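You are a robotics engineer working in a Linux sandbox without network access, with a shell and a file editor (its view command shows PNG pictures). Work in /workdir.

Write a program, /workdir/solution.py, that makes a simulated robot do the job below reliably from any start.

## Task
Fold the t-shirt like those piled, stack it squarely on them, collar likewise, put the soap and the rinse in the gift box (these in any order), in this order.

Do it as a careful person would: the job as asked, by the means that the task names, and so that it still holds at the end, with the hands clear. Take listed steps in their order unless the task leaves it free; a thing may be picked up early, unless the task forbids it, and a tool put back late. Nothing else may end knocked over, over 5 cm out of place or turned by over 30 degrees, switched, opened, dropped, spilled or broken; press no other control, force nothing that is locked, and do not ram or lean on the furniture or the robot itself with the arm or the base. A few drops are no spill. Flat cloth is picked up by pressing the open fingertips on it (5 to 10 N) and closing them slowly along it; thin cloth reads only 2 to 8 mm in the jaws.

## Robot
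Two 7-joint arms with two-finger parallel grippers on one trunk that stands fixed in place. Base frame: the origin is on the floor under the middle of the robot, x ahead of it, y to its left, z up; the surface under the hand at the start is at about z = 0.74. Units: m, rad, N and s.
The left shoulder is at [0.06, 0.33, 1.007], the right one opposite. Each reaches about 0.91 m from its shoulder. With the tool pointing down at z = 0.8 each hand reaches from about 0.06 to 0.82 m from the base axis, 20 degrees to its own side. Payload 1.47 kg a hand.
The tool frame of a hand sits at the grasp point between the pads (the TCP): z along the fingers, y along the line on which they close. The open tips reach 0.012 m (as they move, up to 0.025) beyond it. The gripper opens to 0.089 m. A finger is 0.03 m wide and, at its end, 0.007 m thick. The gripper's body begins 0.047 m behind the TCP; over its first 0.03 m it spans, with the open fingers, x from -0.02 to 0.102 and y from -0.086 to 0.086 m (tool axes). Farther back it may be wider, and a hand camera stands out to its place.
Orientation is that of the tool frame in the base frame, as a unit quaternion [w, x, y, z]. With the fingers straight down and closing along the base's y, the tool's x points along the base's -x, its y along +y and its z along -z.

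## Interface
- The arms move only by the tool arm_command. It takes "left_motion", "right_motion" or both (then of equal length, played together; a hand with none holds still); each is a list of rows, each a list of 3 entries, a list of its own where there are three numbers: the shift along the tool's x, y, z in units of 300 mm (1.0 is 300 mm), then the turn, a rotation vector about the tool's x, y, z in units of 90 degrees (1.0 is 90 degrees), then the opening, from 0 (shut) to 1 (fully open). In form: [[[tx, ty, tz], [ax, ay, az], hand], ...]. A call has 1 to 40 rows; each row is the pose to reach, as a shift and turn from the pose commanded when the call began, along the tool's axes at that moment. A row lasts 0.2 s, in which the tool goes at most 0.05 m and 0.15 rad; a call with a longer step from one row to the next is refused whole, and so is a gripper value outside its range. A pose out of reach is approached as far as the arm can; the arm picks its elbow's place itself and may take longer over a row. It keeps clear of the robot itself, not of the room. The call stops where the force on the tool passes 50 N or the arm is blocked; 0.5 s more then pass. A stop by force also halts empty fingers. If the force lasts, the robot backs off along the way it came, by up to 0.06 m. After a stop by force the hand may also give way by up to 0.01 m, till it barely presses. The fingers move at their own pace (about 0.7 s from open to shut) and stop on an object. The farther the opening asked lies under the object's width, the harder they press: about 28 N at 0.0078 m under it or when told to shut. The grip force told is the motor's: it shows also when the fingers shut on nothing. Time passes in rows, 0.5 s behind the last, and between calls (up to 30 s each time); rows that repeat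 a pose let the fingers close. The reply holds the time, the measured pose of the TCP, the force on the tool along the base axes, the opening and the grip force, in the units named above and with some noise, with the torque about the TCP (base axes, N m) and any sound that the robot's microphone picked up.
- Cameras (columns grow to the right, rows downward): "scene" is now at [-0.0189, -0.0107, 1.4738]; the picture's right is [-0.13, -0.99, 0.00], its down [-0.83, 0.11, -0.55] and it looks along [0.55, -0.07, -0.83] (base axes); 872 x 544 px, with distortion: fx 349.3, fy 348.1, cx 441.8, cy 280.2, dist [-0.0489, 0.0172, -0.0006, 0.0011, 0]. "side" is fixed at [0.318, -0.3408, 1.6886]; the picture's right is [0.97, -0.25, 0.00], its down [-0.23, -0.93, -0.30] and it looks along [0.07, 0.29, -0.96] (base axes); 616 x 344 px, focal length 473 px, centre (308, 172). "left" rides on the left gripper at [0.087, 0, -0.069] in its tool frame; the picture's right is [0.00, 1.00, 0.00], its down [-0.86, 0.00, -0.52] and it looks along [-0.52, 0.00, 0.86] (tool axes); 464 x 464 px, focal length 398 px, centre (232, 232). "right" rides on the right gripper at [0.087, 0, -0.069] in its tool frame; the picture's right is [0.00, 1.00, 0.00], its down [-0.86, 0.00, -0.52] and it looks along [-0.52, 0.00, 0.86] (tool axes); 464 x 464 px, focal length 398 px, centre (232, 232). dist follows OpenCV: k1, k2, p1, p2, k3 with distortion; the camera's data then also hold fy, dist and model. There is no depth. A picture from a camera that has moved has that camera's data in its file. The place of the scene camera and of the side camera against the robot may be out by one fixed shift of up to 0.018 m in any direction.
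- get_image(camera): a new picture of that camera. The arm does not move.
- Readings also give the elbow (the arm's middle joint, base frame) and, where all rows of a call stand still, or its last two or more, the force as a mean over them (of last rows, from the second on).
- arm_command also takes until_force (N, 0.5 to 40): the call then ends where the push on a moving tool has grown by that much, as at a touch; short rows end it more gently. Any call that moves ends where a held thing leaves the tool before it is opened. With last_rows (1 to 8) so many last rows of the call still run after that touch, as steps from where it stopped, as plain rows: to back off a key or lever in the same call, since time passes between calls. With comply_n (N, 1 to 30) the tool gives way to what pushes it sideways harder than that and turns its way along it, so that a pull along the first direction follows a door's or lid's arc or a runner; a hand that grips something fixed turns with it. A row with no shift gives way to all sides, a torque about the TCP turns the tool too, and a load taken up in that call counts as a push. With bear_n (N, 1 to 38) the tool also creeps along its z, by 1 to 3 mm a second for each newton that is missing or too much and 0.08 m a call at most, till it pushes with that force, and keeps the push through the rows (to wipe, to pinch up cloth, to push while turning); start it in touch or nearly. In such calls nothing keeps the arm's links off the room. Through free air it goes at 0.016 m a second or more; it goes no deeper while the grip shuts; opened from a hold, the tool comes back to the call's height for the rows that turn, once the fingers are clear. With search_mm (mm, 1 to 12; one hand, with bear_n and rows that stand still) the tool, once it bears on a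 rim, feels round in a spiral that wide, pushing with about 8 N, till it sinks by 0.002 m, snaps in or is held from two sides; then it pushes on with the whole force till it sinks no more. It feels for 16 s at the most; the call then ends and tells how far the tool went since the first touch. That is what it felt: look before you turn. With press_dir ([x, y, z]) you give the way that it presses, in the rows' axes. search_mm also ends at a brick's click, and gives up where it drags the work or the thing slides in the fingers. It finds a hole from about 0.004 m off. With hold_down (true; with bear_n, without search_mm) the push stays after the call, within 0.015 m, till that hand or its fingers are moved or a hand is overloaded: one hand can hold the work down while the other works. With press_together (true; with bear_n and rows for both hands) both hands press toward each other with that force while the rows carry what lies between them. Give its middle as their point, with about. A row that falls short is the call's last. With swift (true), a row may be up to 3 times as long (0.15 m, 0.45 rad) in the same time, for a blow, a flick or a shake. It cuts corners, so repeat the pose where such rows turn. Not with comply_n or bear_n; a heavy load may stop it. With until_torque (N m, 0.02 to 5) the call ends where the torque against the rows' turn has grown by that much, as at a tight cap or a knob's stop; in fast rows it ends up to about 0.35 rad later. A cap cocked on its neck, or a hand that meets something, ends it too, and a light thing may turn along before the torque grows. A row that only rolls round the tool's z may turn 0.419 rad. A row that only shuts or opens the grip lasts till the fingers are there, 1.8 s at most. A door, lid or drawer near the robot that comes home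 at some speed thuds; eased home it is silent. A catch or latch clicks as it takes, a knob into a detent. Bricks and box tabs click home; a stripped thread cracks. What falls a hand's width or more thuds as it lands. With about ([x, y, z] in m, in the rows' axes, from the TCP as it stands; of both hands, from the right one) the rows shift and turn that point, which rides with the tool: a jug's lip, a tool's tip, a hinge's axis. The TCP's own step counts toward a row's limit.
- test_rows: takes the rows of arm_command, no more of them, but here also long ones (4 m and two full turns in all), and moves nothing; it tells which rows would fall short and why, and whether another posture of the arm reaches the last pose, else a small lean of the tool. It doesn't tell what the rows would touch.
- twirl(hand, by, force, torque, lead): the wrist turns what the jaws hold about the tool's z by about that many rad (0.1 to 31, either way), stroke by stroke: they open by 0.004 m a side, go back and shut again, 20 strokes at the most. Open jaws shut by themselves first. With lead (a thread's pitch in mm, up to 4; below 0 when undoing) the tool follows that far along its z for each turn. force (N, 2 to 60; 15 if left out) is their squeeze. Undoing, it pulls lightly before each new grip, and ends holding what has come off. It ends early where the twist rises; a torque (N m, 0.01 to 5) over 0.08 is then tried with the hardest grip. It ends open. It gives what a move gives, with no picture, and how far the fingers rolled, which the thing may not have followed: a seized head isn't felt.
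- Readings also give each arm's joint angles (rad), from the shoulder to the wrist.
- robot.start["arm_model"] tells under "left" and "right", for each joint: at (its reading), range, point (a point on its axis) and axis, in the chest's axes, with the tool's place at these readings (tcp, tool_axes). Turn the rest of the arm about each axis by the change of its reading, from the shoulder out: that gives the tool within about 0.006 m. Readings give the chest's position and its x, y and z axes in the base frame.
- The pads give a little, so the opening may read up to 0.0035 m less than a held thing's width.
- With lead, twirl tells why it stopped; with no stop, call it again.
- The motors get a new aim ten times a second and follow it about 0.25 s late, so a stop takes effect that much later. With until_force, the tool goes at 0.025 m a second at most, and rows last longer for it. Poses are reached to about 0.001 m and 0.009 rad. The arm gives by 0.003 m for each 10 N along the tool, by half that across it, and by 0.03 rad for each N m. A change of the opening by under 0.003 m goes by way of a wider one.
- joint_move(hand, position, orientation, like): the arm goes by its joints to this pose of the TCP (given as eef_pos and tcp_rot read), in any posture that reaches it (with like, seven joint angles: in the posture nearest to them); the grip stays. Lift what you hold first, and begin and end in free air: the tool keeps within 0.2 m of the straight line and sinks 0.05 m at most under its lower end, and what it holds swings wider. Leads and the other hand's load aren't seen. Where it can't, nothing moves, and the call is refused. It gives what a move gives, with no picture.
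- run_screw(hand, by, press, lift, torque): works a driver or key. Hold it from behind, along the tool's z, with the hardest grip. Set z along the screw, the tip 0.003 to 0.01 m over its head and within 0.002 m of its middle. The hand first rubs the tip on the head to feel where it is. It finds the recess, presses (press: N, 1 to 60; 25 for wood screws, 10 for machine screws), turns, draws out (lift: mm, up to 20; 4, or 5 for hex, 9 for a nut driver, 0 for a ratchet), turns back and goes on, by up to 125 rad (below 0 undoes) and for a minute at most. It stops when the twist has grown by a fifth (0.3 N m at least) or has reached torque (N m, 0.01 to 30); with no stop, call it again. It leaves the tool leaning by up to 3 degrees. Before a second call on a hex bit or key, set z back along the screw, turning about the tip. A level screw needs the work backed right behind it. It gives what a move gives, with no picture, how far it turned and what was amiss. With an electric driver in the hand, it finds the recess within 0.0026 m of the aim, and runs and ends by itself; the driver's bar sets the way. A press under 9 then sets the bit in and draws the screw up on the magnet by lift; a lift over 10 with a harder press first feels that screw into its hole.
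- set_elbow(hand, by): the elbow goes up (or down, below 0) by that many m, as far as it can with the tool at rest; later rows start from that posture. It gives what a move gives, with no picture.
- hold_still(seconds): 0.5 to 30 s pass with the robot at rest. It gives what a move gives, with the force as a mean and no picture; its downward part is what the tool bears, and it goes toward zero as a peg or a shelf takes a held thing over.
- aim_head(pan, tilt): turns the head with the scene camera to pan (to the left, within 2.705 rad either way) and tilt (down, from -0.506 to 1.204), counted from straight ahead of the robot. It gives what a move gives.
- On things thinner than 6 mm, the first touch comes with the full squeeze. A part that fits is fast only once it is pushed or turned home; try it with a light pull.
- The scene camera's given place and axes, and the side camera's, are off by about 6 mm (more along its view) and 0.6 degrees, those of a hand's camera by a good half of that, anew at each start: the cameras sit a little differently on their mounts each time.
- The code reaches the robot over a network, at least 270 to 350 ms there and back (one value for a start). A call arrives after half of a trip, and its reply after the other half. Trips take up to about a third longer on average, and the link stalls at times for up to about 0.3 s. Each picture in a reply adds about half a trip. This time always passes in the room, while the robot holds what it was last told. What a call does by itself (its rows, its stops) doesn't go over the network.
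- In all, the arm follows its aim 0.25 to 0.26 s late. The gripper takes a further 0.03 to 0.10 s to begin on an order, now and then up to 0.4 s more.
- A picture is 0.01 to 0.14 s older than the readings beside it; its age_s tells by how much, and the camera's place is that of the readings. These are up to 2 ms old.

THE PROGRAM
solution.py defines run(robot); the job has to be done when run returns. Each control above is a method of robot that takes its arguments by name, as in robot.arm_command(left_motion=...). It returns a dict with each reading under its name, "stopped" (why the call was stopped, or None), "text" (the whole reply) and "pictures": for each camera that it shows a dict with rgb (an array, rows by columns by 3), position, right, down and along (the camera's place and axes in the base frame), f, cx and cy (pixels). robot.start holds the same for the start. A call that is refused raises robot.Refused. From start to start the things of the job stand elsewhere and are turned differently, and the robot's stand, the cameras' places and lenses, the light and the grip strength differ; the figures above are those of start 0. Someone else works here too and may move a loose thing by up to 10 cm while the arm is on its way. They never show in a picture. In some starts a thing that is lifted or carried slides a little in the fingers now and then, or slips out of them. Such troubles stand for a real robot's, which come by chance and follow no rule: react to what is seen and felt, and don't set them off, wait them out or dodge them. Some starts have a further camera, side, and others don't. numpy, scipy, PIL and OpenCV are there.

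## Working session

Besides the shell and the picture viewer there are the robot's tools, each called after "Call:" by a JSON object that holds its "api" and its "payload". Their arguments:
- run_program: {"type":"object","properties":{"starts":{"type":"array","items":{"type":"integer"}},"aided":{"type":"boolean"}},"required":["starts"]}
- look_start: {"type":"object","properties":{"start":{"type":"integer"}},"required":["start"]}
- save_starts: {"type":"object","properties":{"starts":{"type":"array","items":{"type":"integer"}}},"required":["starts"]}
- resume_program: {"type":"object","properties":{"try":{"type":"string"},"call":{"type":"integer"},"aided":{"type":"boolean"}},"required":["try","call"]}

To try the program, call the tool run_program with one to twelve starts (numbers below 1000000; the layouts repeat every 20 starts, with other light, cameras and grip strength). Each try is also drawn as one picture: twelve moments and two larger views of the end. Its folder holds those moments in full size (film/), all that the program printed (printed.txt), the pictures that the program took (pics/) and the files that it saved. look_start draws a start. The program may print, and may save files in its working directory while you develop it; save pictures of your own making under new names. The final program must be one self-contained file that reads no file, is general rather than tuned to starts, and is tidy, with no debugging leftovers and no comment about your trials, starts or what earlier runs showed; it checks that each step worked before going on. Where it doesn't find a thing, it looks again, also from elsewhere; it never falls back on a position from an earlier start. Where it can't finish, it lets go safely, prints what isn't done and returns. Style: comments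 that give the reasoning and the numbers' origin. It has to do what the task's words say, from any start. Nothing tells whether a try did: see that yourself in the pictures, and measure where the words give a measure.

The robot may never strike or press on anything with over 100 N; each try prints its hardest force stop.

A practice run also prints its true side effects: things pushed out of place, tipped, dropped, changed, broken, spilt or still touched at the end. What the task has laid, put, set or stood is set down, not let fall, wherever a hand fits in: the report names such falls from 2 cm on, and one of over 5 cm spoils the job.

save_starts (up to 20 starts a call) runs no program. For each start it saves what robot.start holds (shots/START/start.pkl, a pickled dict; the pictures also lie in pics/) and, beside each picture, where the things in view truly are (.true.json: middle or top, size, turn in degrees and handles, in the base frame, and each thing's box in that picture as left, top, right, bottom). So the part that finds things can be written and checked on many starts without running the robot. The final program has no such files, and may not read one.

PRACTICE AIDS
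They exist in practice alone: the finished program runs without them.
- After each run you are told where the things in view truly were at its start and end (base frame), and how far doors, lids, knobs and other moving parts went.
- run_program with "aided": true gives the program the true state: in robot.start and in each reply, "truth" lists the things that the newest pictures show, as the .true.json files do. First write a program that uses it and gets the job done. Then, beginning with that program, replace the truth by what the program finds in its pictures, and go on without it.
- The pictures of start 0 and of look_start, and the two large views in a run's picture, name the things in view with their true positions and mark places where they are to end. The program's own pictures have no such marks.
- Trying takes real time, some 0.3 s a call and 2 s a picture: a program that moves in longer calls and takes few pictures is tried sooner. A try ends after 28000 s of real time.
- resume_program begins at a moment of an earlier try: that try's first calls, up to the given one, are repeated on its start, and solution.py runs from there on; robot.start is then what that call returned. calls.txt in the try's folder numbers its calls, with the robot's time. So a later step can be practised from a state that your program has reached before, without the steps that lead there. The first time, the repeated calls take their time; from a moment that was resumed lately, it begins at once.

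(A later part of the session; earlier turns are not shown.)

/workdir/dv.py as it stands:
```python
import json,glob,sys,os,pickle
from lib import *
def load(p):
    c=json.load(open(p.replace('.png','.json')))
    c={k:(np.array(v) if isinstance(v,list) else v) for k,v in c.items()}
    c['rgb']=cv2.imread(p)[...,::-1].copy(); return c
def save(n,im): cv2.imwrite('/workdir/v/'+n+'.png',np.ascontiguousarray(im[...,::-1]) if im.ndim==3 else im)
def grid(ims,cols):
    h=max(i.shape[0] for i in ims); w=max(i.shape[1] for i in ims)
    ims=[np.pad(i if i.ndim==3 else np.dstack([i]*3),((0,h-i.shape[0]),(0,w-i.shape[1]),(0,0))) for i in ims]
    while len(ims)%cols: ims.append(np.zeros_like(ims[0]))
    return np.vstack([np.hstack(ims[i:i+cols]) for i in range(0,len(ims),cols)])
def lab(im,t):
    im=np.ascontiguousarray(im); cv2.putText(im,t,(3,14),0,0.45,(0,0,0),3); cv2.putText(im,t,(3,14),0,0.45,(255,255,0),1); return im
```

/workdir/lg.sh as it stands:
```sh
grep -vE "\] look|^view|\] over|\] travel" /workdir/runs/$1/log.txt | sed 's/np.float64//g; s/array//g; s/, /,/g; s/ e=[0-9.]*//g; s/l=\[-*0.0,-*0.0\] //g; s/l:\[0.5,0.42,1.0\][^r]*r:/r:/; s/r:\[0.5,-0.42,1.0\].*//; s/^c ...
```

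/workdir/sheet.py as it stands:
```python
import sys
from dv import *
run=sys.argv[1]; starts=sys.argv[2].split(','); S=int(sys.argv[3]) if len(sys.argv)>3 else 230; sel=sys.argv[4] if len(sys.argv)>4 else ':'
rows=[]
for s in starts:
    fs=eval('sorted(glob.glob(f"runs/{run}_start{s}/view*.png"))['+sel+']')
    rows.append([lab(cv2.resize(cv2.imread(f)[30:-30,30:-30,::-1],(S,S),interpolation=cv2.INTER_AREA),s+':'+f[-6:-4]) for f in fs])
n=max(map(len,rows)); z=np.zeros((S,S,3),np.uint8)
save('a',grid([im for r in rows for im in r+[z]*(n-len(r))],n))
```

Call:
{"api": "run_program", "payload": {"starts": [260,261,269,271,276,282,284,293,297,298,305,314], "aided": true}}

```text
start 260: the program ran to its end; ended at 712 s after 254 calls; force stops 0; side effects: none; picture: runs/011_start260/film.png
truly, at the start (base frame, m): tie-dyed t-shirt middle [0.455, 0.016, 0.772], its own corners (two of the hem, then the upper outer ends) [[0.534, 0.021, 0.741], [0.462, 0.012, 0.741], [0.406, 0.114, 0.741], [0.51, -0.061, 0.741]], the middle of its top edge [0.371, 0.038, 0.745], 21% lying open; soap middle [0.541, -0.335, 0.761], turned -105.0 degrees; gift box top [0.348, -0.293, 0.753], turned -93.0 degrees; rinse middle [0.579, -0.168, 0.758], turned 179.0 degrees; bandana middle [0.586, -0.46, 0.765], its own corners [[0.565, -0.48, 0.741], [0.492, -0.407, 0.747], [0.572, -0.509, 0.765], [0.708, -0.466, 0.741]], 17% lying open; gift board middle [0.418, -0.297, 0.744], turned -93.0 degrees; gift box middle [0.348, -0.293, 0.766], turned -93.0 degrees
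truly, at the end (base frame, m): tie-dyed t-shirt middle [0.574, 0.0, 0.746], its own corners (two of the hem, then the upper outer ends) [[0.426, -0.185, 0.742], [0.623, -0.087, 0.741], [0.648, 0.048, 0.743], [0.365, 0.134, 0.75]], the middle of its top edge [0.623, 0.181, 0.743], 74% lying open; soap middle [0.541, -0.335, 0.761], turned -105.0 degrees; gift box top [0.348, -0.293, 0.753], turned -93.0 degrees; rinse middle [0.348, -0.434, 0.758], turned 0.0 degrees; folded stock shirt middle [0.423, 0.398, 0.801], turned -113.0 degrees; folded stock shirt middle [0.42, 0.392, 0.78], turned -112.0 degrees; folded stock shirt middle [0.429, 0.396, 0.759], turned -115.0 degrees; bandana middle [0.586, -0.46, 0.765], its own corners [[0.565, -0.48, 0.741], [0.492, -0.407, 0.747], [0.572, -0.509, 0.765], [0.708, -0.466, 0.741]], 17% lying open; market board middle [0.426, 0.395, 0.744], turned -114.0 degrees; gift board middle [0.418, -0.297, 0.744], turned -93.0 degrees; gift box middle [0.348, -0.293, 0.766], turned -93.0 degrees
Stopped: the t-shirt would not lie flat. Not done: fold the t-shirt and stack it on the pile; put the soap and the rinse in the gift box.

start 261: the program ran to its end; ended at 444 s after 169 calls; force stops 0; side effects: none; picture: runs/011_start261/film.png
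truly, at the start (base frame, m): tie-dyed t-shirt middle [0.511, 0.084, 0.772], its own corners (two of the hem, then the upper outer ends) [[0.432, 0.08, 0.741], [0.504, 0.088, 0.741], [0.56, -0.014, 0.741], [0.456, 0.161, 0.741]], the middle of its top edge [0.595, 0.062, 0.745], 20% lying open; soap middle [0.6, -0.248, 0.761], turned -6.0 degrees; gift box top [0.428, -0.24, 0.753], turned -91.0 degrees; rinse middle [0.615, -0.181, 0.785], turned 94.0 degrees; gift box middle [0.428, -0.24, 0.766], turned -91.0 degrees; gift board middle [0.498, -0.242, 0.744], turned -91.0 degrees; folded stock shirt middle [0.484, 0.439, 0.801], turned -64.0 degrees; bandana middle [0.636, -0.41, 0.765], its own corners [[0.615, -0.43, 0.741], [0.542, -0.357, 0.747], [0.622, -0.459, 0.765], [0.758, -0.416, 0.741]], 17% lying open; folded stock shirt middle [0.485, 0.433, 0.78], turned -63.0 degrees
truly, at the end (base frame, m): tie-dyed t-shirt middle [0.635, 0.019, 0.751], its own corners (two of the hem, then the upper outer ends) [[0.483, -0.135, 0.756], [0.436, 0.133, 0.742], [0.722, 0.213, 0.755], [0.703, -0.1, 0.745]], the middle of its top edge [0.632, 0.015, 0.746], 58% lying open; soap middle [0.582, -0.223, 0.761], turned -7.0 degrees; gift box top [0.41, -0.214, 0.753], turned -92.0 degrees; rinse middle [0.429, -0.372, 0.776], turned 94.0 degrees; folded stock shirt middle [0.484, 0.439, 0.801], turned -64.0 degrees; folded stock shirt middle [0.485, 0.433, 0.78], turned -63.0 degrees; folded stock shirt middle [0.492, 0.438, 0.759], turned -66.0 degrees; market board middle [0.488, 0.44, 0.744], turned -64.0 degrees; bandana middle [0.636, -0.41, 0.765], its own corners [[0.615, -0.43, 0.741], [0.542, -0.357, 0.747], [0.622, -0.459, 0.765], [0.758, -0.416, 0.741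]], 17% lying open; gift board middle [0.483, -0.22, 0.744], turned -92.0 degrees; gift box middle [0.41, -0.214, 0.766], turned -92.0 degrees
Stopped: the t-shirt would not lie flat. Not done: fold the t-shirt and stack it on the pile; put the soap and the rinse in the gift box.

start 269: the program ran to its end; ended at 757 s after 286 calls; force stops 0; side effects: none; picture: runs/011_start269/film.png
truly, at the start (base frame, m): tie-dyed t-shirt middle [0.561, -0.066, 0.772], its own corners (two of the hem, then the upper outer ends) [[0.482, -0.07, 0.741], [0.554, -0.062, 0.741], [0.61, -0.164, 0.741], [0.506, 0.011, 0.741]], the middle of its top edge [0.645, -0.088, 0.745], 20% lying open; soap middle [0.696, -0.45, 0.758], turned 87.0 degrees; gift box top [0.446, -0.399, 0.753], turned -93.0 degrees; rinse middle [0.599, -0.464, 0.785], turned -41.0 degrees; folded stock shirt middle [0.506, 0.214, 0.801], turned -106.0 degrees; folded stock shirt middle [0.503, 0.208, 0.78], turned -105.0 degrees; folded stock shirt middle [0.513, 0.208, 0.759], turned -108.0 degrees; gift box middle [0.446, -0.399, 0.766], turned -93.0 degrees; market board middle [0.51, 0.211, 0.744], turned -106.0 degrees; gift board middle [0.516, -0.403, 0.744], turned -93.0 degrees; bandana middle [0.686, -0.56, 0.765], its own corners [[0.665, -0.58, 0.741], [0.592, -0.507, 0.747], [0.672, -0.609, 0.765], [0.808, -0.566, 0.741]], 17% lying open
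truly, at the end (base frame, m): tie-dyed t-shirt middle [0.506, -0.096, 0.748], its own corners (two of the hem, then the upper outer ends) [[0.646, -0.314, 0.745], [0.364, -0.309, 0.742], [0.309, 0.01, 0.742], [0.704, 0.031, 0.746]], the middle of its top edge [0.495, -0.037, 0.741], 77% lying open; soap middle [0.705, -0.46, 0.757], turned 86.0 degrees; gift box top [0.432, -0.459, 0.753], turned -96.0 degrees; rinse middle [0.596, -0.467, 0.785], turned -42.0 degrees; gift box middle [0.432, -0.459, 0.766], turned -96.0 degrees; gift board middle [0.515, -0.407, 0.744], turned -94.0 degrees; folded stock shirt middle [0.506, 0.214, 0.801], turned -106.0 degrees; folded stock shirt middle [0.503, 0.208, 0.78], turned -105.0 degrees; folded stock shirt middle [0.513, 0.208, 0.759], turned -108.0 degrees; bandana middle [0.686, -0.56, 0.765], its own corners [[0.665, -0.58, 0.741], [0.592, -0.507, 0.747], [0.672, -0.609, 0.765], [0.808, -0.566, 0.741]], 17% lying open; market board middle [0.51, 0.211, 0.744], turned -106.0 degrees
Stopped: the t-shirt would not lie flat. Not done: fold the t-shirt and stack it on the pile; put the soap and the rinse in the gift box.

start 271: the program ran to its end; ended at 494 s after 187 calls; force stops 0; side effects: none; picture: runs/011_start271/film.png
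truly, at the start (base frame, m): tie-dyed t-shirt middle [0.461, 0.084, 0.772], its own corners (two of the hem, then the upper outer ends) [[0.382, 0.08, 0.741], [0.454, 0.088, 0.741], [0.51, -0.014, 0.741], [0.406, 0.161, 0.741]], the middle of its top edge [0.545, 0.062, 0.745], 20% lying open; soap middle [0.471, -0.241, 0.761], turned -74.0 degrees; gift box top [0.476, -0.123, 0.75], turned -80.0 degrees; rinse middle [0.705, -0.3, 0.776], turned -85.0 degrees; gift box middle [0.476, -0.122, 0.763], turned -80.0 degrees; gift board middle [0.403, -0.243, 0.744], turned -92.0 degrees; folded stock shirt middle [0.401, 0.429, 0.801], turned -107.0 degrees; folded stock shirt middle [0.399, 0.424, 0.78], turned -106.0 degrees; folded stock shirt middle [0.408, 0.424, 0.759], turned -108.0 degrees; market board middle [0.405, 0.427, 0.744], turned -107.0 degrees; bandana middle [0.586, -0.41, 0.765], its own corners [[0.565, -0.43, 0.741], [0.492, -0.357, 0.747], [0.572, -0.459, 0.765], [0.708, -0.416, 0.741]], 17% lying open
truly, at the end (base frame, m): tie-dyed t-shirt middle [0.609, 0.003, 0.747], its own corners (two of the hem, then the upper outer ends) [[0.713, 0.208, 0.748], [0.626, -0.078, 0.753], [0.545, -0.162, 0.749], [0.45, 0.187, 0.748]], the middle of its top edge [0.446, -0.073, 0.742], 67% lying open; soap middle [0.416, -0.386, 0.752], turned -72.0 degrees; gift box top [0.405, -0.256, 0.753], turned -80.0 degrees; rinse middle [0.705, -0.3, 0.776], turned -85.0 degrees; folded stock shirt middle [0.401, 0.429, 0.801], turned -107.0 degrees; folded stock shirt middle [0.399, 0.424, 0.78], turned -106.0 degrees; bandana middle [0.586, -0.41, 0.765], its own corners [[0.565, -0.43, 0.741], [0.492, -0.357, 0.747], [0.572, -0.459, 0.765], [0.708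, -0.416, 0.741]], 17% lying open; folded stock shirt middle [0.408, 0.424, 0.759], turned -108.0 degrees; market board middle [0.405, 0.427, 0.744], turned -107.0 degrees; gift box middle [0.405, -0.256, 0.766], turned -80.0 degrees; gift board middle [0.403, -0.243, 0.744], turned -92.0 degrees
Stopped: the t-shirt would not lie flat. Not done: fold the t-shirt and stack it on the pile; put the soap and the rinse in the gift box.

start 276: the program ran to its end; ended at 328 s after 122 calls; force stops 0; side effects: none; picture: runs/011_start276/film.png
truly, at the start (base frame, m): tie-dyed t-shirt middle [0.611, -0.016, 0.772], its own corners (two of the hem, then the upper outer ends) [[0.532, -0.02, 0.741], [0.604, -0.012, 0.741], [0.66, -0.114, 0.741], [0.556, 0.061, 0.741]], the middle of its top edge [0.695, -0.038, 0.745], 20% lying open; soap middle [0.711, -0.371, 0.761], turned 47.0 degrees; gift box top [0.519, -0.339, 0.753], turned -89.0 degrees; rinse middle [0.698, -0.204, 0.758], turned -178.0 degrees; gift box middle [0.519, -0.339, 0.766], turned -89.0 degrees; folded stock shirt middle [0.551, 0.356, 0.801], turned -72.0 degrees; gift board middle [0.589, -0.337, 0.744], turned -89.0 degrees; folded stock shirt middle [0.552, 0.351, 0.78], turned -71.0 degrees; folded stock shirt middle [0.561, 0.361, 0.759], turned -74.0 degrees; market board middle [0.556, 0.357, 0.744], turned -73.0 degrees
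truly, at the end (base frame, m): tie-dyed t-shirt middle [0.668, -0.066, 0.75], its own corners (two of the hem, then the upper outer ends) [[0.781, 0.096, 0.75], [0.702, -0.121, 0.759], [0.605, -0.26, 0.757], [0.59, 0.086, 0.741]], the middle of its top edge [0.483, -0.1, 0.747], 61% lying open; soap middle [0.711, -0.371, 0.761], turned 47.0 degrees; gift box top [0.519, -0.339, 0.753], turned -89.0 degrees; rinse middle [0.524, -0.489, 0.758], turned 2.0 degrees; folded stock shirt middle [0.551, 0.356, 0.801], turned -72.0 degrees; folded stock shirt middle [0.552, 0.351, 0.78], turned -71.0 degrees; folded stock shirt middle [0.561, 0.361, 0.759], turned -74.0 degrees; gift box middle [0.519, -0.339, 0.766], turned -89.0 degrees; market board middle [0.556, 0.357, 0.744], turned -73.0 degrees; gift board middle [0.589, -0.337, 0.744], turned -89.0 degrees; bandana middle [0.736, -0.51, 0.765], its own corners [[0.715, -0.53, 0.741], [0.642, -0.457, 0.747], [0.722, -0.559, 0.765], [0.859, -0.516, 0.741]], 17% lying open
Stopped: the t-shirt would not lie flat. Not done: fold the t-shirt and stack it on the pile; put the soap and the rinse in the gift box.

start 282: the program ran to its end; ended at 701 s after 269 calls; force stops 0; side effects: none; picture: runs/011_start282/film.png
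truly, at the start (base frame, m): tie-dyed t-shirt middle [0.555, -0.084, 0.772], its own corners (two of the hem, then the upper outer ends) [[0.634, -0.08, 0.741], [0.562, -0.088, 0.741], [0.506, 0.014, 0.741], [0.61, -0.161, 0.741]], the middle of its top edge [0.471, -0.062, 0.745], 21% lying open; soap middle [0.631, -0.292, 0.758], turned 132.0 degrees; gift box top [0.43, -0.394, 0.753], turned -89.0 degrees; rinse middle [0.665, -0.432, 0.785], turned -140.0 degrees; folded stock shirt middle [0.525, 0.205, 0.801], turned -87.0 degrees; folded stock shirt middle [0.524, 0.199, 0.78], turned -86.0 degrees; folded stock shirt middle [0.536, 0.206, 0.759], turned -89.0 degrees; market board middle [0.529, 0.204, 0.744], turned -87.0 degrees; gift box middle [0.43, -0.394, 0.766], turned -89.0 degrees; gift board middle [0.5, -0.392, 0.744], turned -89.0 degrees
truly, at the end (base frame, m): tie-dyed t-shirt middle [0.615, -0.121, 0.746], its own corners (two of the hem, then the upper outer ends) [[0.531, -0.32, 0.751], [0.774, -0.302, 0.758], [0.755, 0.018, 0.75], [0.366, -0.093, 0.741]], the middle of its top edge [0.575, 0.061, 0.743], 86% lying open; soap middle [0.432, -0.575, 0.752], turned 130.0 degrees; gift box top [0.428, -0.434, 0.753], turned -91.0 degrees; rinse middle [0.664, -0.422, 0.785], turned -141.0 degrees; gift box middle [0.428, -0.434, 0.766], turned -91.0 degrees; gift board middle [0.5, -0.381, 0.744], turned -89.0 degrees; folded stock shirt middle [0.525, 0.205, 0.801], turned -87.0 degrees; folded stock shirt middle [0.524, 0.199, 0.78], turned -86.0 degrees; folded stock shirt middle [0.536, 0.206, 0.759], turned -89.0 degrees; bandana middle [0.686, -0.56, 0.765], its own corners [[0.665, -0.58, 0.741], [0.592, -0.507, 0.747],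 [0.672, -0.609, 0.765], [0.808, -0.566, 0.741]], 17% lying open; market board middle [0.529, 0.204, 0.744], turned -87.0 degrees
Stopped: the t-shirt would not lie flat. Not done: fold the t-shirt and stack it on the pile; put the soap and the rinse in the gift box.

start 284: the program ran to its end; ended at 619 s after 231 calls; force stops 0; side effects: none; picture: runs/011_start284/film.png
truly, at the start (base frame, m): tie-dyed t-shirt middle [0.461, 0.034, 0.772], its own corners (two of the hem, then the upper outer ends) [[0.382, 0.03, 0.741], [0.454, 0.038, 0.741], [0.51, -0.064, 0.741], [0.406, 0.111, 0.741]], the middle of its top edge [0.545, 0.012, 0.745], 20% lying open; soap middle [0.454, -0.135, 0.752], turned 34.0 degrees; gift box top [0.355, -0.31, 0.753], turned -88.0 degrees; rinse middle [0.472, -0.336, 0.785], turned -168.0 degrees; bandana middle [0.586, -0.46, 0.765], its own corners [[0.565, -0.48, 0.741], [0.492, -0.407, 0.747], [0.572, -0.509, 0.765], [0.708, -0.466, 0.741]], 17% lying open; gift box middle [0.355, -0.31, 0.766], turned -88.0 degrees; gift board middle [0.425, -0.308, 0.744], turned -88.0 degrees; folded stock shirt middle [0.421, 0.338, 0.801], turned -68.0 degrees; folded stock shirt middle [0.422, 0.332, 0.78], turned -67.0 degrees; folded stock shirt middle [0.43, 0.339, 0.759], turned -70.0 degrees; market board middle [0.425, 0.338, 0.744], turned -68.0 degrees
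truly, at the end (base frame, m): tie-dyed t-shirt middle [0.524, -0.028, 0.744], its own corners (two of the hem, then the upper outer ends) [[0.725, -0.193, 0.742], [0.437, -0.27, 0.761], [0.254, 0.011, 0.744], [0.722, 0.142, 0.741]], the middle of its top edge [0.469, 0.16, 0.743], 96% lying open; soap middle [0.35, -0.445, 0.752], turned 34.0 degrees; gift box top [0.355, -0.31, 0.753], turned -88.0 degrees; rinse middle [0.472, -0.336, 0.785], turned -168.0 degrees; folded stock shirt middle [0.418, 0.334, 0.801], turned -69.0 degrees; folded stock shirt middle [0.419, 0.328, 0.78], turned -67.0 degrees; bandana middle [0.586, -0.46, 0.765], its own corners [[0.565, -0.48, 0.741], [0.492, -0.407, 0.747], [0.572, -0.509, 0.765], [0.708, -0.466, 0.741]], 17% lying open; folded stock shirt middle [0.427, 0.336, 0.759], turned -70.0 degrees; market board middle [0.422, 0.335, 0.744], turned -69.0 degrees; gift board middle [0.425, -0.308, 0.744], turned -88.0 degrees; gift box middle [0.355, -0.31, 0.766], turned -88.0 degrees
Stopped: the t-shirt would not lie flat. Not done: fold the t-shirt and stack it on the pile; put the soap and the rinse in the gift box.

start 293: the program ran to its end; ended at 436 s after 153 calls; force stops 0; side effects: none; picture: runs/011_start293/film.png
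truly, at the start (base frame, m): tie-dyed t-shirt middle [0.461, 0.034, 0.772], its own corners (two of the hem, then the upper outer ends) [[0.382, 0.03, 0.741], [0.454, 0.038, 0.741], [0.51, -0.064, 0.741], [0.406, 0.111, 0.741]], the middle of its top edge [0.545, 0.012, 0.745], 20% lying open; soap middle [0.476, -0.292, 0.761], turned 77.0 degrees; gift box top [0.352, -0.275, 0.753], turned -101.0 degrees; rinse middle [0.584, -0.291, 0.785], turned 124.0 degrees; gift box middle [0.352, -0.275, 0.766], turned -101.0 degrees; gift board middle [0.421, -0.289, 0.744], turned -101.0 degrees; bandana middle [0.586, -0.46, 0.765], its own corners [[0.565, -0.48, 0.741], [0.492, -0.407, 0.747], [0.572, -0.509, 0.765], [0.708, -0.466, 0.741]], 17% lying open
truly, at the end (base frame, m): tie-dyed t-shirt middle [0.391, 0.118, 0.749], its own corners (two of the hem, then the upper outer ends) [[0.335, 0.045, 0.75], [0.564, -0.046, 0.744], [0.575, 0.146, 0.741], [0.267, 0.099, 0.767]], the middle of its top edge [0.322, 0.162, 0.746], 58% lying open; soap middle [0.476, -0.292, 0.761], turned 77.0 degrees; gift box top [0.352, -0.275, 0.753], turned -101.0 degrees; rinse middle [0.584, -0.291, 0.785], turned 124.0 degrees; folded stock shirt middle [0.422, 0.349, 0.801], turned -87.0 degrees; folded stock shirt middle [0.422, 0.343, 0.78], turned -86.0 degrees; bandana middle [0.586, -0.46, 0.765], its own corners [[0.565, -0.48, 0.741], [0.492, -0.407, 0.747], [0.572, -0.509, 0.765], [0.708, -0.466, 0.741]], 17% lying open; folded stock shirt middle [0.434, 0.35, 0.759], turned -89.0 degrees; market board middle [0.426, 0.348, 0.744], turned -88.0 degrees; gift board middle [0.421, -0.289, 0.744], turned -101.0 degrees; gift box middle [0.352, -0.275, 0.766], turned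 -101.0 degrees
Stopped: the t-shirt would not lie flat. Not done: fold the t-shirt and stack it on the pile; put the soap and the rinse in the gift box.

start 297: the program ran to its end; ended at 534 s after 204 calls; force stops 4, the hardest at 266 N; side effects: pressed on the robot itself with the arm or base; picture: runs/011_start297/film.png
truly, at the start (base frame, m): tie-dyed t-shirt middle [0.455, -0.034, 0.772], its own corners (two of the hem, then the upper outer ends) [[0.534, -0.03, 0.741], [0.462, -0.038, 0.741], [0.406, 0.064, 0.741], [0.51, -0.111, 0.741]], the middle of its top edge [0.371, -0.012, 0.745], 21% lying open; soap middle [0.599, -0.345, 0.757], turned 177.0 degrees; gift box top [0.348, -0.333, 0.753], turned -90.0 degrees; rinse middle [0.484, -0.271, 0.785], turned -179.0 degrees; gift box middle [0.348, -0.333, 0.766], turned -90.0 degrees; gift board middle [0.418, -0.333, 0.744], turned -90.0 degrees; bandana middle [0.586, -0.51, 0.765], its own corners [[0.565, -0.53, 0.741], [0.492, -0.457, 0.747], [0.572, -0.559, 0.765], [0.708, -0.516, 0.741]], 17% lying open; folded stock shirt middle [0.441, 0.287, 0.801], turned -62.0 degrees; folded stock shirt middle [0.443, 0.281, 0.78], turned -61.0 degrees; folded stock shirt middle [0.449, 0.286, 0.759], turned -63.0 degrees; market board middle [0.446, 0.288, 0.744], turned -62.0 degrees
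truly, at the end (base frame, m): tie-dyed t-shirt middle [0.444, -0.209, 0.754], its own corners (two of the hem, then the upper outer ends) [[0.311, 0.008, 0.746], [0.605, -0.049, 0.742], [0.581, -0.288, 0.754], [0.253, -0.262, 0.741]], the middle of its top edge [0.45, -0.275, 0.751], 66% lying open; soap middle [0.477, -0.57, 0.752], turned 180.0 degrees; gift box top [0.347, -0.446, 0.75], turned -89.0 degrees; rinse middle [0.353, -0.545, 0.776], turned -179.0 degrees; folded stock shirt middle [0.441, 0.287, 0.801], turned -62.0 degrees; folded stock shirt middle [0.443, 0.281, 0.78], turned -61.0 degrees; bandana middle [0.586, -0.511, 0.764], its own corners [[0.565, -0.53, 0.741], [0.491, -0.458, 0.748], [0.577, -0.564, 0.762], [0.708, -0.516, 0.741]], 17% lying open; folded stock shirt middle [0.449, 0.286, 0.759], turned -63.0 degrees; gift board middle [0.415, -0.341, 0.744], turned -88.0 degrees; gift box middle [0.347, -0.447, 0.764], turned -89.0 degrees; market board middle [0.446, 0.288, 0.744], turned -62.0 degrees
Stopped: the t-shirt would not lie flat. Not done: fold the t-shirt and stack it on the pile; put the soap and the rinse in the gift box.

start 298: the program ran to its end; ended at 421 s after 157 calls; force stops 0; side effects: none; picture: runs/011_start298/film.png
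truly, at the start (base frame, m): tie-dyed t-shirt middle [0.511, 0.034, 0.772], its own corners (two of the hem, then the upper outer ends) [[0.432, 0.03, 0.741], [0.504, 0.038, 0.741], [0.56, -0.064, 0.741], [0.456, 0.111, 0.741]], the middle of its top edge [0.595, 0.012, 0.745], 20% lying open; soap middle [0.666, -0.232, 0.758], turned -111.0 degrees; gift box top [0.411, -0.288, 0.753], turned -87.0 degrees; rinse middle [0.536, -0.309, 0.785], turned -157.0 degrees; gift box middle [0.411, -0.288, 0.766], turned -87.0 degrees; bandana middle [0.636, -0.46, 0.765], its own corners [[0.615, -0.48, 0.741], [0.542, -0.407, 0.747], [0.622, -0.509, 0.765], [0.758, -0.466, 0.741]], 17% lying open; gift board middle [0.481, -0.285, 0.744], turned -87.0 degrees; folded stock shirt middle [0.466, 0.351, 0.801], turned -109.0 degrees; folded stock shirt middle [0.463, 0.346, 0.78], turned -108.0 degrees; folded stock shirt middle [0.473, 0.348, 0.759], turned -111.0 degrees; market board middle [0.47, 0.349, 0.744], turned -109.0 degrees
truly, at the end (base frame, m): tie-dyed t-shirt middle [0.496, -0.099, 0.747], its own corners (two of the hem, then the upper outer ends) [[0.324, -0.166, 0.746], [0.265, 0.0, 0.742], [0.602, -0.01, 0.75], [0.636, -0.161, 0.75]], the middle of its top edge [0.684, -0.077, 0.742], 68% lying open; soap middle [0.412, -0.423, 0.752], turned -113.0 degrees; gift box top [0.422, -0.289, 0.753], turned -89.0 degrees; rinse middle [0.546, -0.312, 0.785], turned -158.0 degrees; folded stock shirt middle [0.478, 0.347, 0.801], turned -106.0 degrees; folded stock shirt middle [0.476, 0.341, 0.78], turned -105.0 degrees; folded stock shirt middle [0.485, 0.342, 0.759], turned -108.0 degrees; market board middle [0.482, 0.344, 0.744], turned -106.0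 degrees; bandana middle [0.636, -0.46, 0.765], its own corners [[0.615, -0.48, 0.741], [0.542, -0.407, 0.747], [0.622, -0.509, 0.765], [0.758, -0.466, 0.741]], 17% lying open; gift box middle [0.422, -0.289, 0.766], turned -89.0 degrees; gift board middle [0.491, -0.287, 0.744], turned -88.0 degrees
Stopped: the t-shirt would not lie flat. Not done: fold the t-shirt and stack it on the pile; put the soap and the rinse in the gift box.

start 305: the program ran to its end; ended at 679 s after 257 calls; force stops 0; side effects: none; picture: runs/011_start305/film.png
truly, at the start (base frame, m): tie-dyed t-shirt middle [0.461, 0.084, 0.772], its own corners (two of the hem, then the upper outer ends) [[0.382, 0.08, 0.741], [0.454, 0.088, 0.741], [0.51, -0.014, 0.741], [0.406, 0.161, 0.741]], the middle of its top edge [0.545, 0.062, 0.745], 20% lying open; soap middle [0.596, -0.143, 0.757], turned 165.0 degrees; gift box top [0.34, -0.207, 0.753], turned -97.0 degrees; rinse middle [0.466, -0.158, 0.785], turned -150.0 degrees; gift box middle [0.34, -0.207, 0.766], turned -97.0 degrees; gift board middle [0.409, -0.215, 0.744], turned -97.0 degrees; bandana middle [0.586, -0.41, 0.765], its own corners [[0.565, -0.43, 0.741], [0.492, -0.357, 0.747], [0.572, -0.459, 0.765], [0.708, -0.416, 0.741]], 17% lying open
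truly, at the end (base frame, m): tie-dyed t-shirt middle [0.419, 0.14, 0.748], its own corners (two of the hem, then the upper outer ends) [[0.272, 0.05, 0.763], [0.34, 0.203, 0.767], [0.591, 0.272, 0.748], [0.441, -0.096, 0.744]], the middle of its top edge [0.597, 0.11, 0.742], 66% lying open; soap middle [0.445, -0.44, 0.752], turned -13.0 degrees; gift box top [0.34, -0.207, 0.753], turned -97.0 degrees; rinse middle [0.36, -0.338, 0.776], turned -150.0 degrees; bandana middle [0.586, -0.41, 0.765], its own corners [[0.565, -0.43, 0.741], [0.492, -0.357, 0.747], [0.572, -0.459, 0.765], [0.708, -0.416, 0.741]], 17% lying open; folded stock shirt middle [0.34, 0.5, 0.801], turned -106.0 degrees; folded stock shirt middle [0.341, 0.494, 0.78], turned -105.0 degrees; market board middle [0.41, 0.48, 0.744], turned -105.0 degrees; folded stock shirt middle [0.352, 0.494, 0.759], turned -107.0 degrees; gift board middle [0.409, -0.215, 0.744], turned -97.0 degrees; gift box middle [0.34, -0.207, 0.766], turned -97.0 degrees
Stopped: dev time limit. Not done: fold the t-shirt and stack it on the pile; put the soap and the rinse in the gift box.

start 314: the program ran to its end; ended at 822 s after 306 calls; force stops 0; side effects: none; picture: runs/011_start314/film.png
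truly, at the start (base frame, m): tie-dyed t-shirt middle [0.555, -0.084, 0.772], its own corners (two of the hem, then the upper outer ends) [[0.634, -0.08, 0.741], [0.562, -0.088, 0.741], [0.506, 0.014, 0.741], [0.61, -0.161, 0.741]], the middle of its top edge [0.471, -0.062, 0.745], 21% lying open; soap middle [0.682, -0.353, 0.761], turned 8.0 degrees; gift box top [0.524, -0.321, 0.753], turned -179.0 degrees; rinse middle [0.65, -0.227, 0.776], turned 119.0 degrees; gift box middle [0.524, -0.321, 0.766], turned -179.0 degrees; gift board middle [0.518, -0.383, 0.744], turned -90.0 degrees; bandana middle [0.686, -0.56, 0.765], its own corners [[0.665, -0.58, 0.741], [0.592, -0.507, 0.747], [0.672, -0.609, 0.765], [0.808, -0.566, 0.741]], 17% lying open; folded stock shirt middle [0.522, 0.219, 0.801], turned -97.0 degrees; folded stock shirt middle [0.52, 0.213, 0.78], turned -95.0 degrees; folded stock shirt middle [0.53, 0.211, 0.759], turned -98.0 degrees; market board middle [0.526, 0.217, 0.744], turned -97.0 degrees
truly, at the end (base frame, m): tie-dyed t-shirt middle [0.506, -0.083, 0.75], its own corners (two of the hem, then the upper outer ends) [[0.652, -0.293, 0.742], [0.409, -0.276, 0.742], [0.335, 0.006, 0.747], [0.709, 0.055, 0.745]], the middle of its top edge [0.476, 0.026, 0.742], 75% lying open; soap middle [0.523, -0.598, 0.752], turned 10.0 degrees; gift box top [0.509, -0.452, 0.753], turned 178.0 degrees; rinse middle [0.384, -0.509, 0.776], turned 119.0 degrees; gift box middle [0.509, -0.452, 0.766], turned 178.0 degrees; gift board middle [0.517, -0.388, 0.744], turned -92.0 degrees; folded stock shirt middle [0.515, 0.213, 0.801], turned -99.0 degrees; folded stock shirt middle [0.513, 0.208, 0.78], turned -98.0 degrees; folded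 stock shirt middle [0.523, 0.204, 0.759], turned -101.0 degrees; market board middle [0.519, 0.211, 0.744], turned -99.0 degrees; bandana middle [0.686, -0.56, 0.765], its own corners [[0.665, -0.58, 0.741], [0.592, -0.507, 0.747], [0.672, -0.609, 0.765], [0.808, -0.566, 0.741]], 17% lying open
Stopped: dev time limit. Not done: fold the t-shirt and stack it on the pile; put the soap and the rinse in the gift box.
```

```bash
cd /workdir; python sheet.py 011 260,261,269,271,276,282,284,293,297,298,305,314 155 :12; sh lg.sh 011_start260 210 | sed -n 1,400p | grep -vE "located|soap|rinse|feel|carry" | sed -n 5,60p
```

```text
tips ((([0.405,0.136]),([ 0.025,-1.   ]),0.3513885736465454),(([ 0.527,-0.08 ]),([-0.501, 0.865]),0.3580547571182251))
lay plan [(0.49),(0.63),(1.33),(0.35),(0.67),(0.99),(0.46),(0.62),(1.09),(0.51),(0.59),(1.2)] ('left','right') 0
[t=91.5] down  l:[0.406,0.121,0.796] y=1.60 g=0.0404 F=[-0.1,-0.2,0.6] r:[0.52,-0.067,0.796] y=2.10 g=0.0395 F=[0.5,0.3,0.4]
[t=94.2] touch  l:[0.406,0.121,0.75] y=1.60 g=0.0404 F=[0.2,-0.9,0.4] r:[0.52,-0.067,0.75] y=2.10 g=0.0395 F=[-0.5,-0.7,0.0]
[t=100.9] pinch  l:[0.406,0.124,0.742] y=1.59 l=[0.01,0.0] g=0.0048 F=[0.4,-0.8,6.4] r:[0.523,-0.065,0.744] y=2.09 l=[0.01,0.01] g=0.0045 F=[-0.5,0.3,5.8]
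[t=104.7] lift  l:[0.332,-0.17,1.07] y=2.62 l=[-0.0,-0.15] g=0.0044 F=[-0.2,-0.1,-0.3] r:[0.552,-0.17,1.07] y=3.12 l=[0.03,0.15] g=0.0039 F=[0.5,1.0,0.2]
[t=107.9] stretch  l:[0.272,-0.17,1.07] y=2.62 l=[-0.0,-0.15] g=0.0044 F=[-0.8,-0.2,-1.0] r:[0.612,-0.17,1.07] y=3.12 l=[0.03,0.15] g=0.0039 F=[0.3,-0.6,-0.5]
[t=112.3] lay  l:[0.276,0.16,0.752] y=2.62 l=[-0.12,0.09] g=0.0044 F=[0.8,0.6,0.5] r:[0.608,0.16,0.752] y=3.12 l=[0.15,0.03] g=0.0039 F=[-0.1,0.2,6.7]
[t=115.4] release  l:[0.276,0.16,0.857] y=2.62 l=[-0.12,0.09] g=0.0397 F=[-0.3,-0.2,-0.1] r:[0.608,0.16,0.857] y=3.12 l=[0.15,0.03] g=0.0400 F=[0.5,-0.1,-1.4]
fit Pose([0.4619,0.2139],97.8,1,misfit 0.472) 0.08648399999999999
hem guesses [(Pose([0.4643,0.2171],96.7,1,misfit 0.085),0.22),(Pose([0.4643,0.2171],96.7,1,misfit 0.085),0.42)]
hem [(([ 0.34,-0.06]),([0.997,0.072]),([-0.072, 0.997])),(([ 0.648,-0.024]),([-0.989,-0.15 ]),([-0.15 , 0.989]))] Pose([0.456,0.01],180.0,1,misfit 0.000)
lay plan [(0.16),(20.47),(20.63),(21.22),(20.56),(20.78),(21.44),(20.65),(20.86),(21.44),(20.45),(20.68),(21.15)] ('right','left') 1.5707963267948966
[t=133.1] down  l:[0.621,-0.016,0.796] y=1.72 g=0.0399 F=[-0.9,-0.7,0.2] r:[0.364,-0.046,0.796] y=1.64 g=0.0397 F=[-0.1,0.4,0.3]
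[t=136.6] touch  l:[0.621,-0.016,0.75] y=1.72 g=0.0399 F=[0.6,-0.2,-0.5] r:[0.364,-0.046,0.75] y=1.64 g=0.0397 F=[-0.9,-0.3,0.0]
[t=140.0] pinch  l:[0.617,-0.017,0.743] y=1.72 l=[-0.01,0.0] g=0.0034 F=[-3.8,0.0,5.7] r:[0.364,-0.045,0.743] y=1.65 l=[0.01,0.0] g=0.0036 F=[2.9,1.0,5.1]
[t=144.5] lift  l:[0.198,0.135,1.21] y=3.14 g=0.0034 F=[-0.1,-2.4,-0.5] r:[0.198,-0.115,1.21] y=3.14 g=0.0036 F=[1.2,2.9,-0.9]
[t=145.9] stretch STOP SHORT l:[0.196,0.141,1.205] y=3.14 l=[0.0,-0.01] g=0.0034 F=[0.3,-3.5,-0.1] r:[0.198,-0.117,1.209] y=3.14 l=[-0.01,-0.0] g=0.0036 F=[-0.4,3.3,0.0]
[t=150.6] lay  l:[0.718,0.135,0.75] y=3.14 g=0.0034 F=[0.6,-2.4,0.2] r:[0.718,-0.115,0.75] y=3.14 g=0.0036 F=[-0.8,2.5,0.7]
[t=152.8] release  l:[0.718,0.135,0.855] y=3.14 g=0.0397 F=[0.5,0.0,0.7] r:[0.718,-0.115,0.855] y=3.14 g=0.0397 F=[-0.1,1.1,0.5]
fit Pose([0.4773,0.025],178.2,1,misfit 0.054) 0.142528
flat Pose([0.4773,0.025],178.2,1,misfit 0.054) 
   u: {-0.24: [-154.0,144.0],-0.18: [-158.0,160.0],-0.12: [-160.0,163.0],-0.06: [-163.0,163.0],0: [-175.0,209.0],0.06: [-193.0,233.0],0.11: [-176.0,186.0]} 
   v: {-0.14: [-267.0,137.0],-0.07: [-265.0,170.0],0: [-265.0,160.0],0.07: [-263.0,163.0],0.14: [-263.0,131.0]}
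fold plan 4.97 ('left','right') [([ 0.714,-0.136]),([ 0.436,-0.168])] [([ 0.717,-0.028]),([0.442,0.022])]
[t=168.1] down  r:[0.436,-0.154,0.796] y=3.11 l=[0.0,0.04] g=0.0399 F=[0.5,0.0,0.2]
[t=170.8] touch  r:[0.436,-0.154,0.75] y=3.11 l=[0.0,0.04] g=0.0399 F=[-0.1,-0.4,-0.5]
[t=173.1] pinch  r:[0.439,-0.154,0.746] y=3.11 l=[0.0,0.05] g=0.0057 F=[0.7,0.6,6.8]
[t=174.9] fold  r:[0.441,0.006,0.752] y=3.11 g=0.0053 F=[0.5,-0.5,3.6]
[t=177.9] sweep  r:[0.443,0.051,0.861] y=3.11 g=0.0252 F=[0.1,-0.5,-0.2]
side Pose([0.4773,0.025],178.2,1,misfit 0.054) 
   u: {-0.24: [-130.0,144.0],-0.18: [-145.0,159.0],-0.12: [-107.0,163.0],-0.06: [-83.0,165.0],0: [-77.0,211.0],0.06: [-77.0,233.0],0.11: [-81.0,186.0]} 
   v: {-0.14: [-232.0,-164.0],-0.07: [-258.0,167.0],0: [-262.0,161.0],0.07: [-262.0,168.0],0.14: [-262.0,132.0]}
fold plan 0.04 ('right',) [([ 0.667,-0.136])] [([ 0.67 ,-0.025])]
[t=192.0] down  r:[0.667,-0.122,0.796] y=3.11 l=[0.0,0.04] g=0.0398 F=[-0.3,0.4,-0.1]
[t=194.7] touch  r:[0.667,-0.122,0.75] y=3.11 l=[0.0,0.04] g=0.0398 F=[0.0,0.4,-1.5]
[t=201.3] pinch  r:[0.668,-0.122,0.742] y=3.11 l=[0.0,0.04] g=0.0051 F=[0.1,1.0,6.2]
[t=203.3] fold  r:[0.67,-0.041,0.752] y=3.11 g=0.0043 F=[0.1,0.1,0.4]
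[t=206.2] sweep  r:[0.671,0.004,0.861] y=3.11 g=0.0253 F=[0.8,0.0,-0.2]
side Pose([0.4773,0.025],178.2,1,misfit 0.054) 
   u: {-0.24: [-91.0,145.0],-0.18: [-105.0,158.0],-0.12: [-100.0,162.0],-0.06: [-92.0,164.0],0: [-84.0,210.0],0.06: [-82.0,234.0],0.11: [-82.0,185.0]} 
   v: {-0.14: [-224.0,-100.0],-0.07: [-261.0,167.0],0: [-263.0,161.0],0.07: [-265.0,167.0],0.14: [-267.0,131.0]}
shifted Pose([0.4747,0.0265],175.8,1,misfit 0.060)
fold plan 14.91 ('left','right') [([0.721,0.162]),([0.441,0.244])] [([0.714,0.065]),([0.425,0.025])]
[t=219.8] down  l:[0.44,0.23,0.796] y=3.07 l=[0.12,-0.05] g=0.0401 F=[-0.3,0.1,0.0] 
[t=222.8] touch STOP l:[0.441,0.234,0.753] y=3.07 l=[0.11,-0.04] g=0.0401 F=[-0.9,-0.2,1.0] 
[t=229.6] pinch  l:[0.443,0.233,0.744] y=3.07 l=[0.12,-0.04] g=0.0029 F=[0.0,-1.7,3.9] 
[t=232.7] fold  l:[0.426,0.041,0.752] y=3.07 g=0.0029 F=[0.2,1.5,0.6] 
[t=234.7] sweep  l:[0.423,-0.004,0.861] y=3.07 g=0.0246 F=[-0.2,0.4,0.3] 
side Pose([0.4747,0.0265],175.8,1,misfit 0.060) 
   u: {-0.24: [-86.0,131.0],-0.18: [-99.0,128.0],-0.12: [-97.0,121.0],-0.06: [-92.0,121.0],0: [-90.0,114.0],0.06: [-91.0,112.0],0.11: [-93.0,114.0]} 
   v: {-0.14: [-215.0,149.0],-0.07: [-265.0,171.0],0: [-265.0,159.0],0.07: [-264.0,160.0],0.14: [-271.0,-137.0]}
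fold plan 0.55 ('right','left') [([ 0.3  ,-0.018]),([0.325,0.116])] [([ 0.74 ,-0.047]),([0.735,0.09 ])]
[t=245.5] down  l:[0.339,0.116,0.796] y=4.65 l=[0.09,-0.07] g=0.0396 F=[0.0,-0.8,0.3] r:[0.314,-0.019,0.796] y=1.51 l=[0.1,-0.01] g=0.0396 F=[0.1,0.0,-0.4]
[t=248.1] touch  l:[0.339,0.116,0.755] y=4.65 l=[0.09,-0.07] g=0.0396 F=[0.9,0.3,0.6] r:[0.314,-0.019,0.755] y=1.51 l=[0.1,-0.01] g=0.0396 F=[-0.4,0.3,-0.7]
[t=250.5] pinch  SHORT l:[0.34,0.111,0.744] y=4.65 l=[0.1,-0.06] g=0.0027 F=[-0.6,0.9,9.0] r:[0.315,-0.015,0.743] y=1.50 l=[0.1,-0.01] g=0.0026 F=[1.2,1.3,6.1]
```

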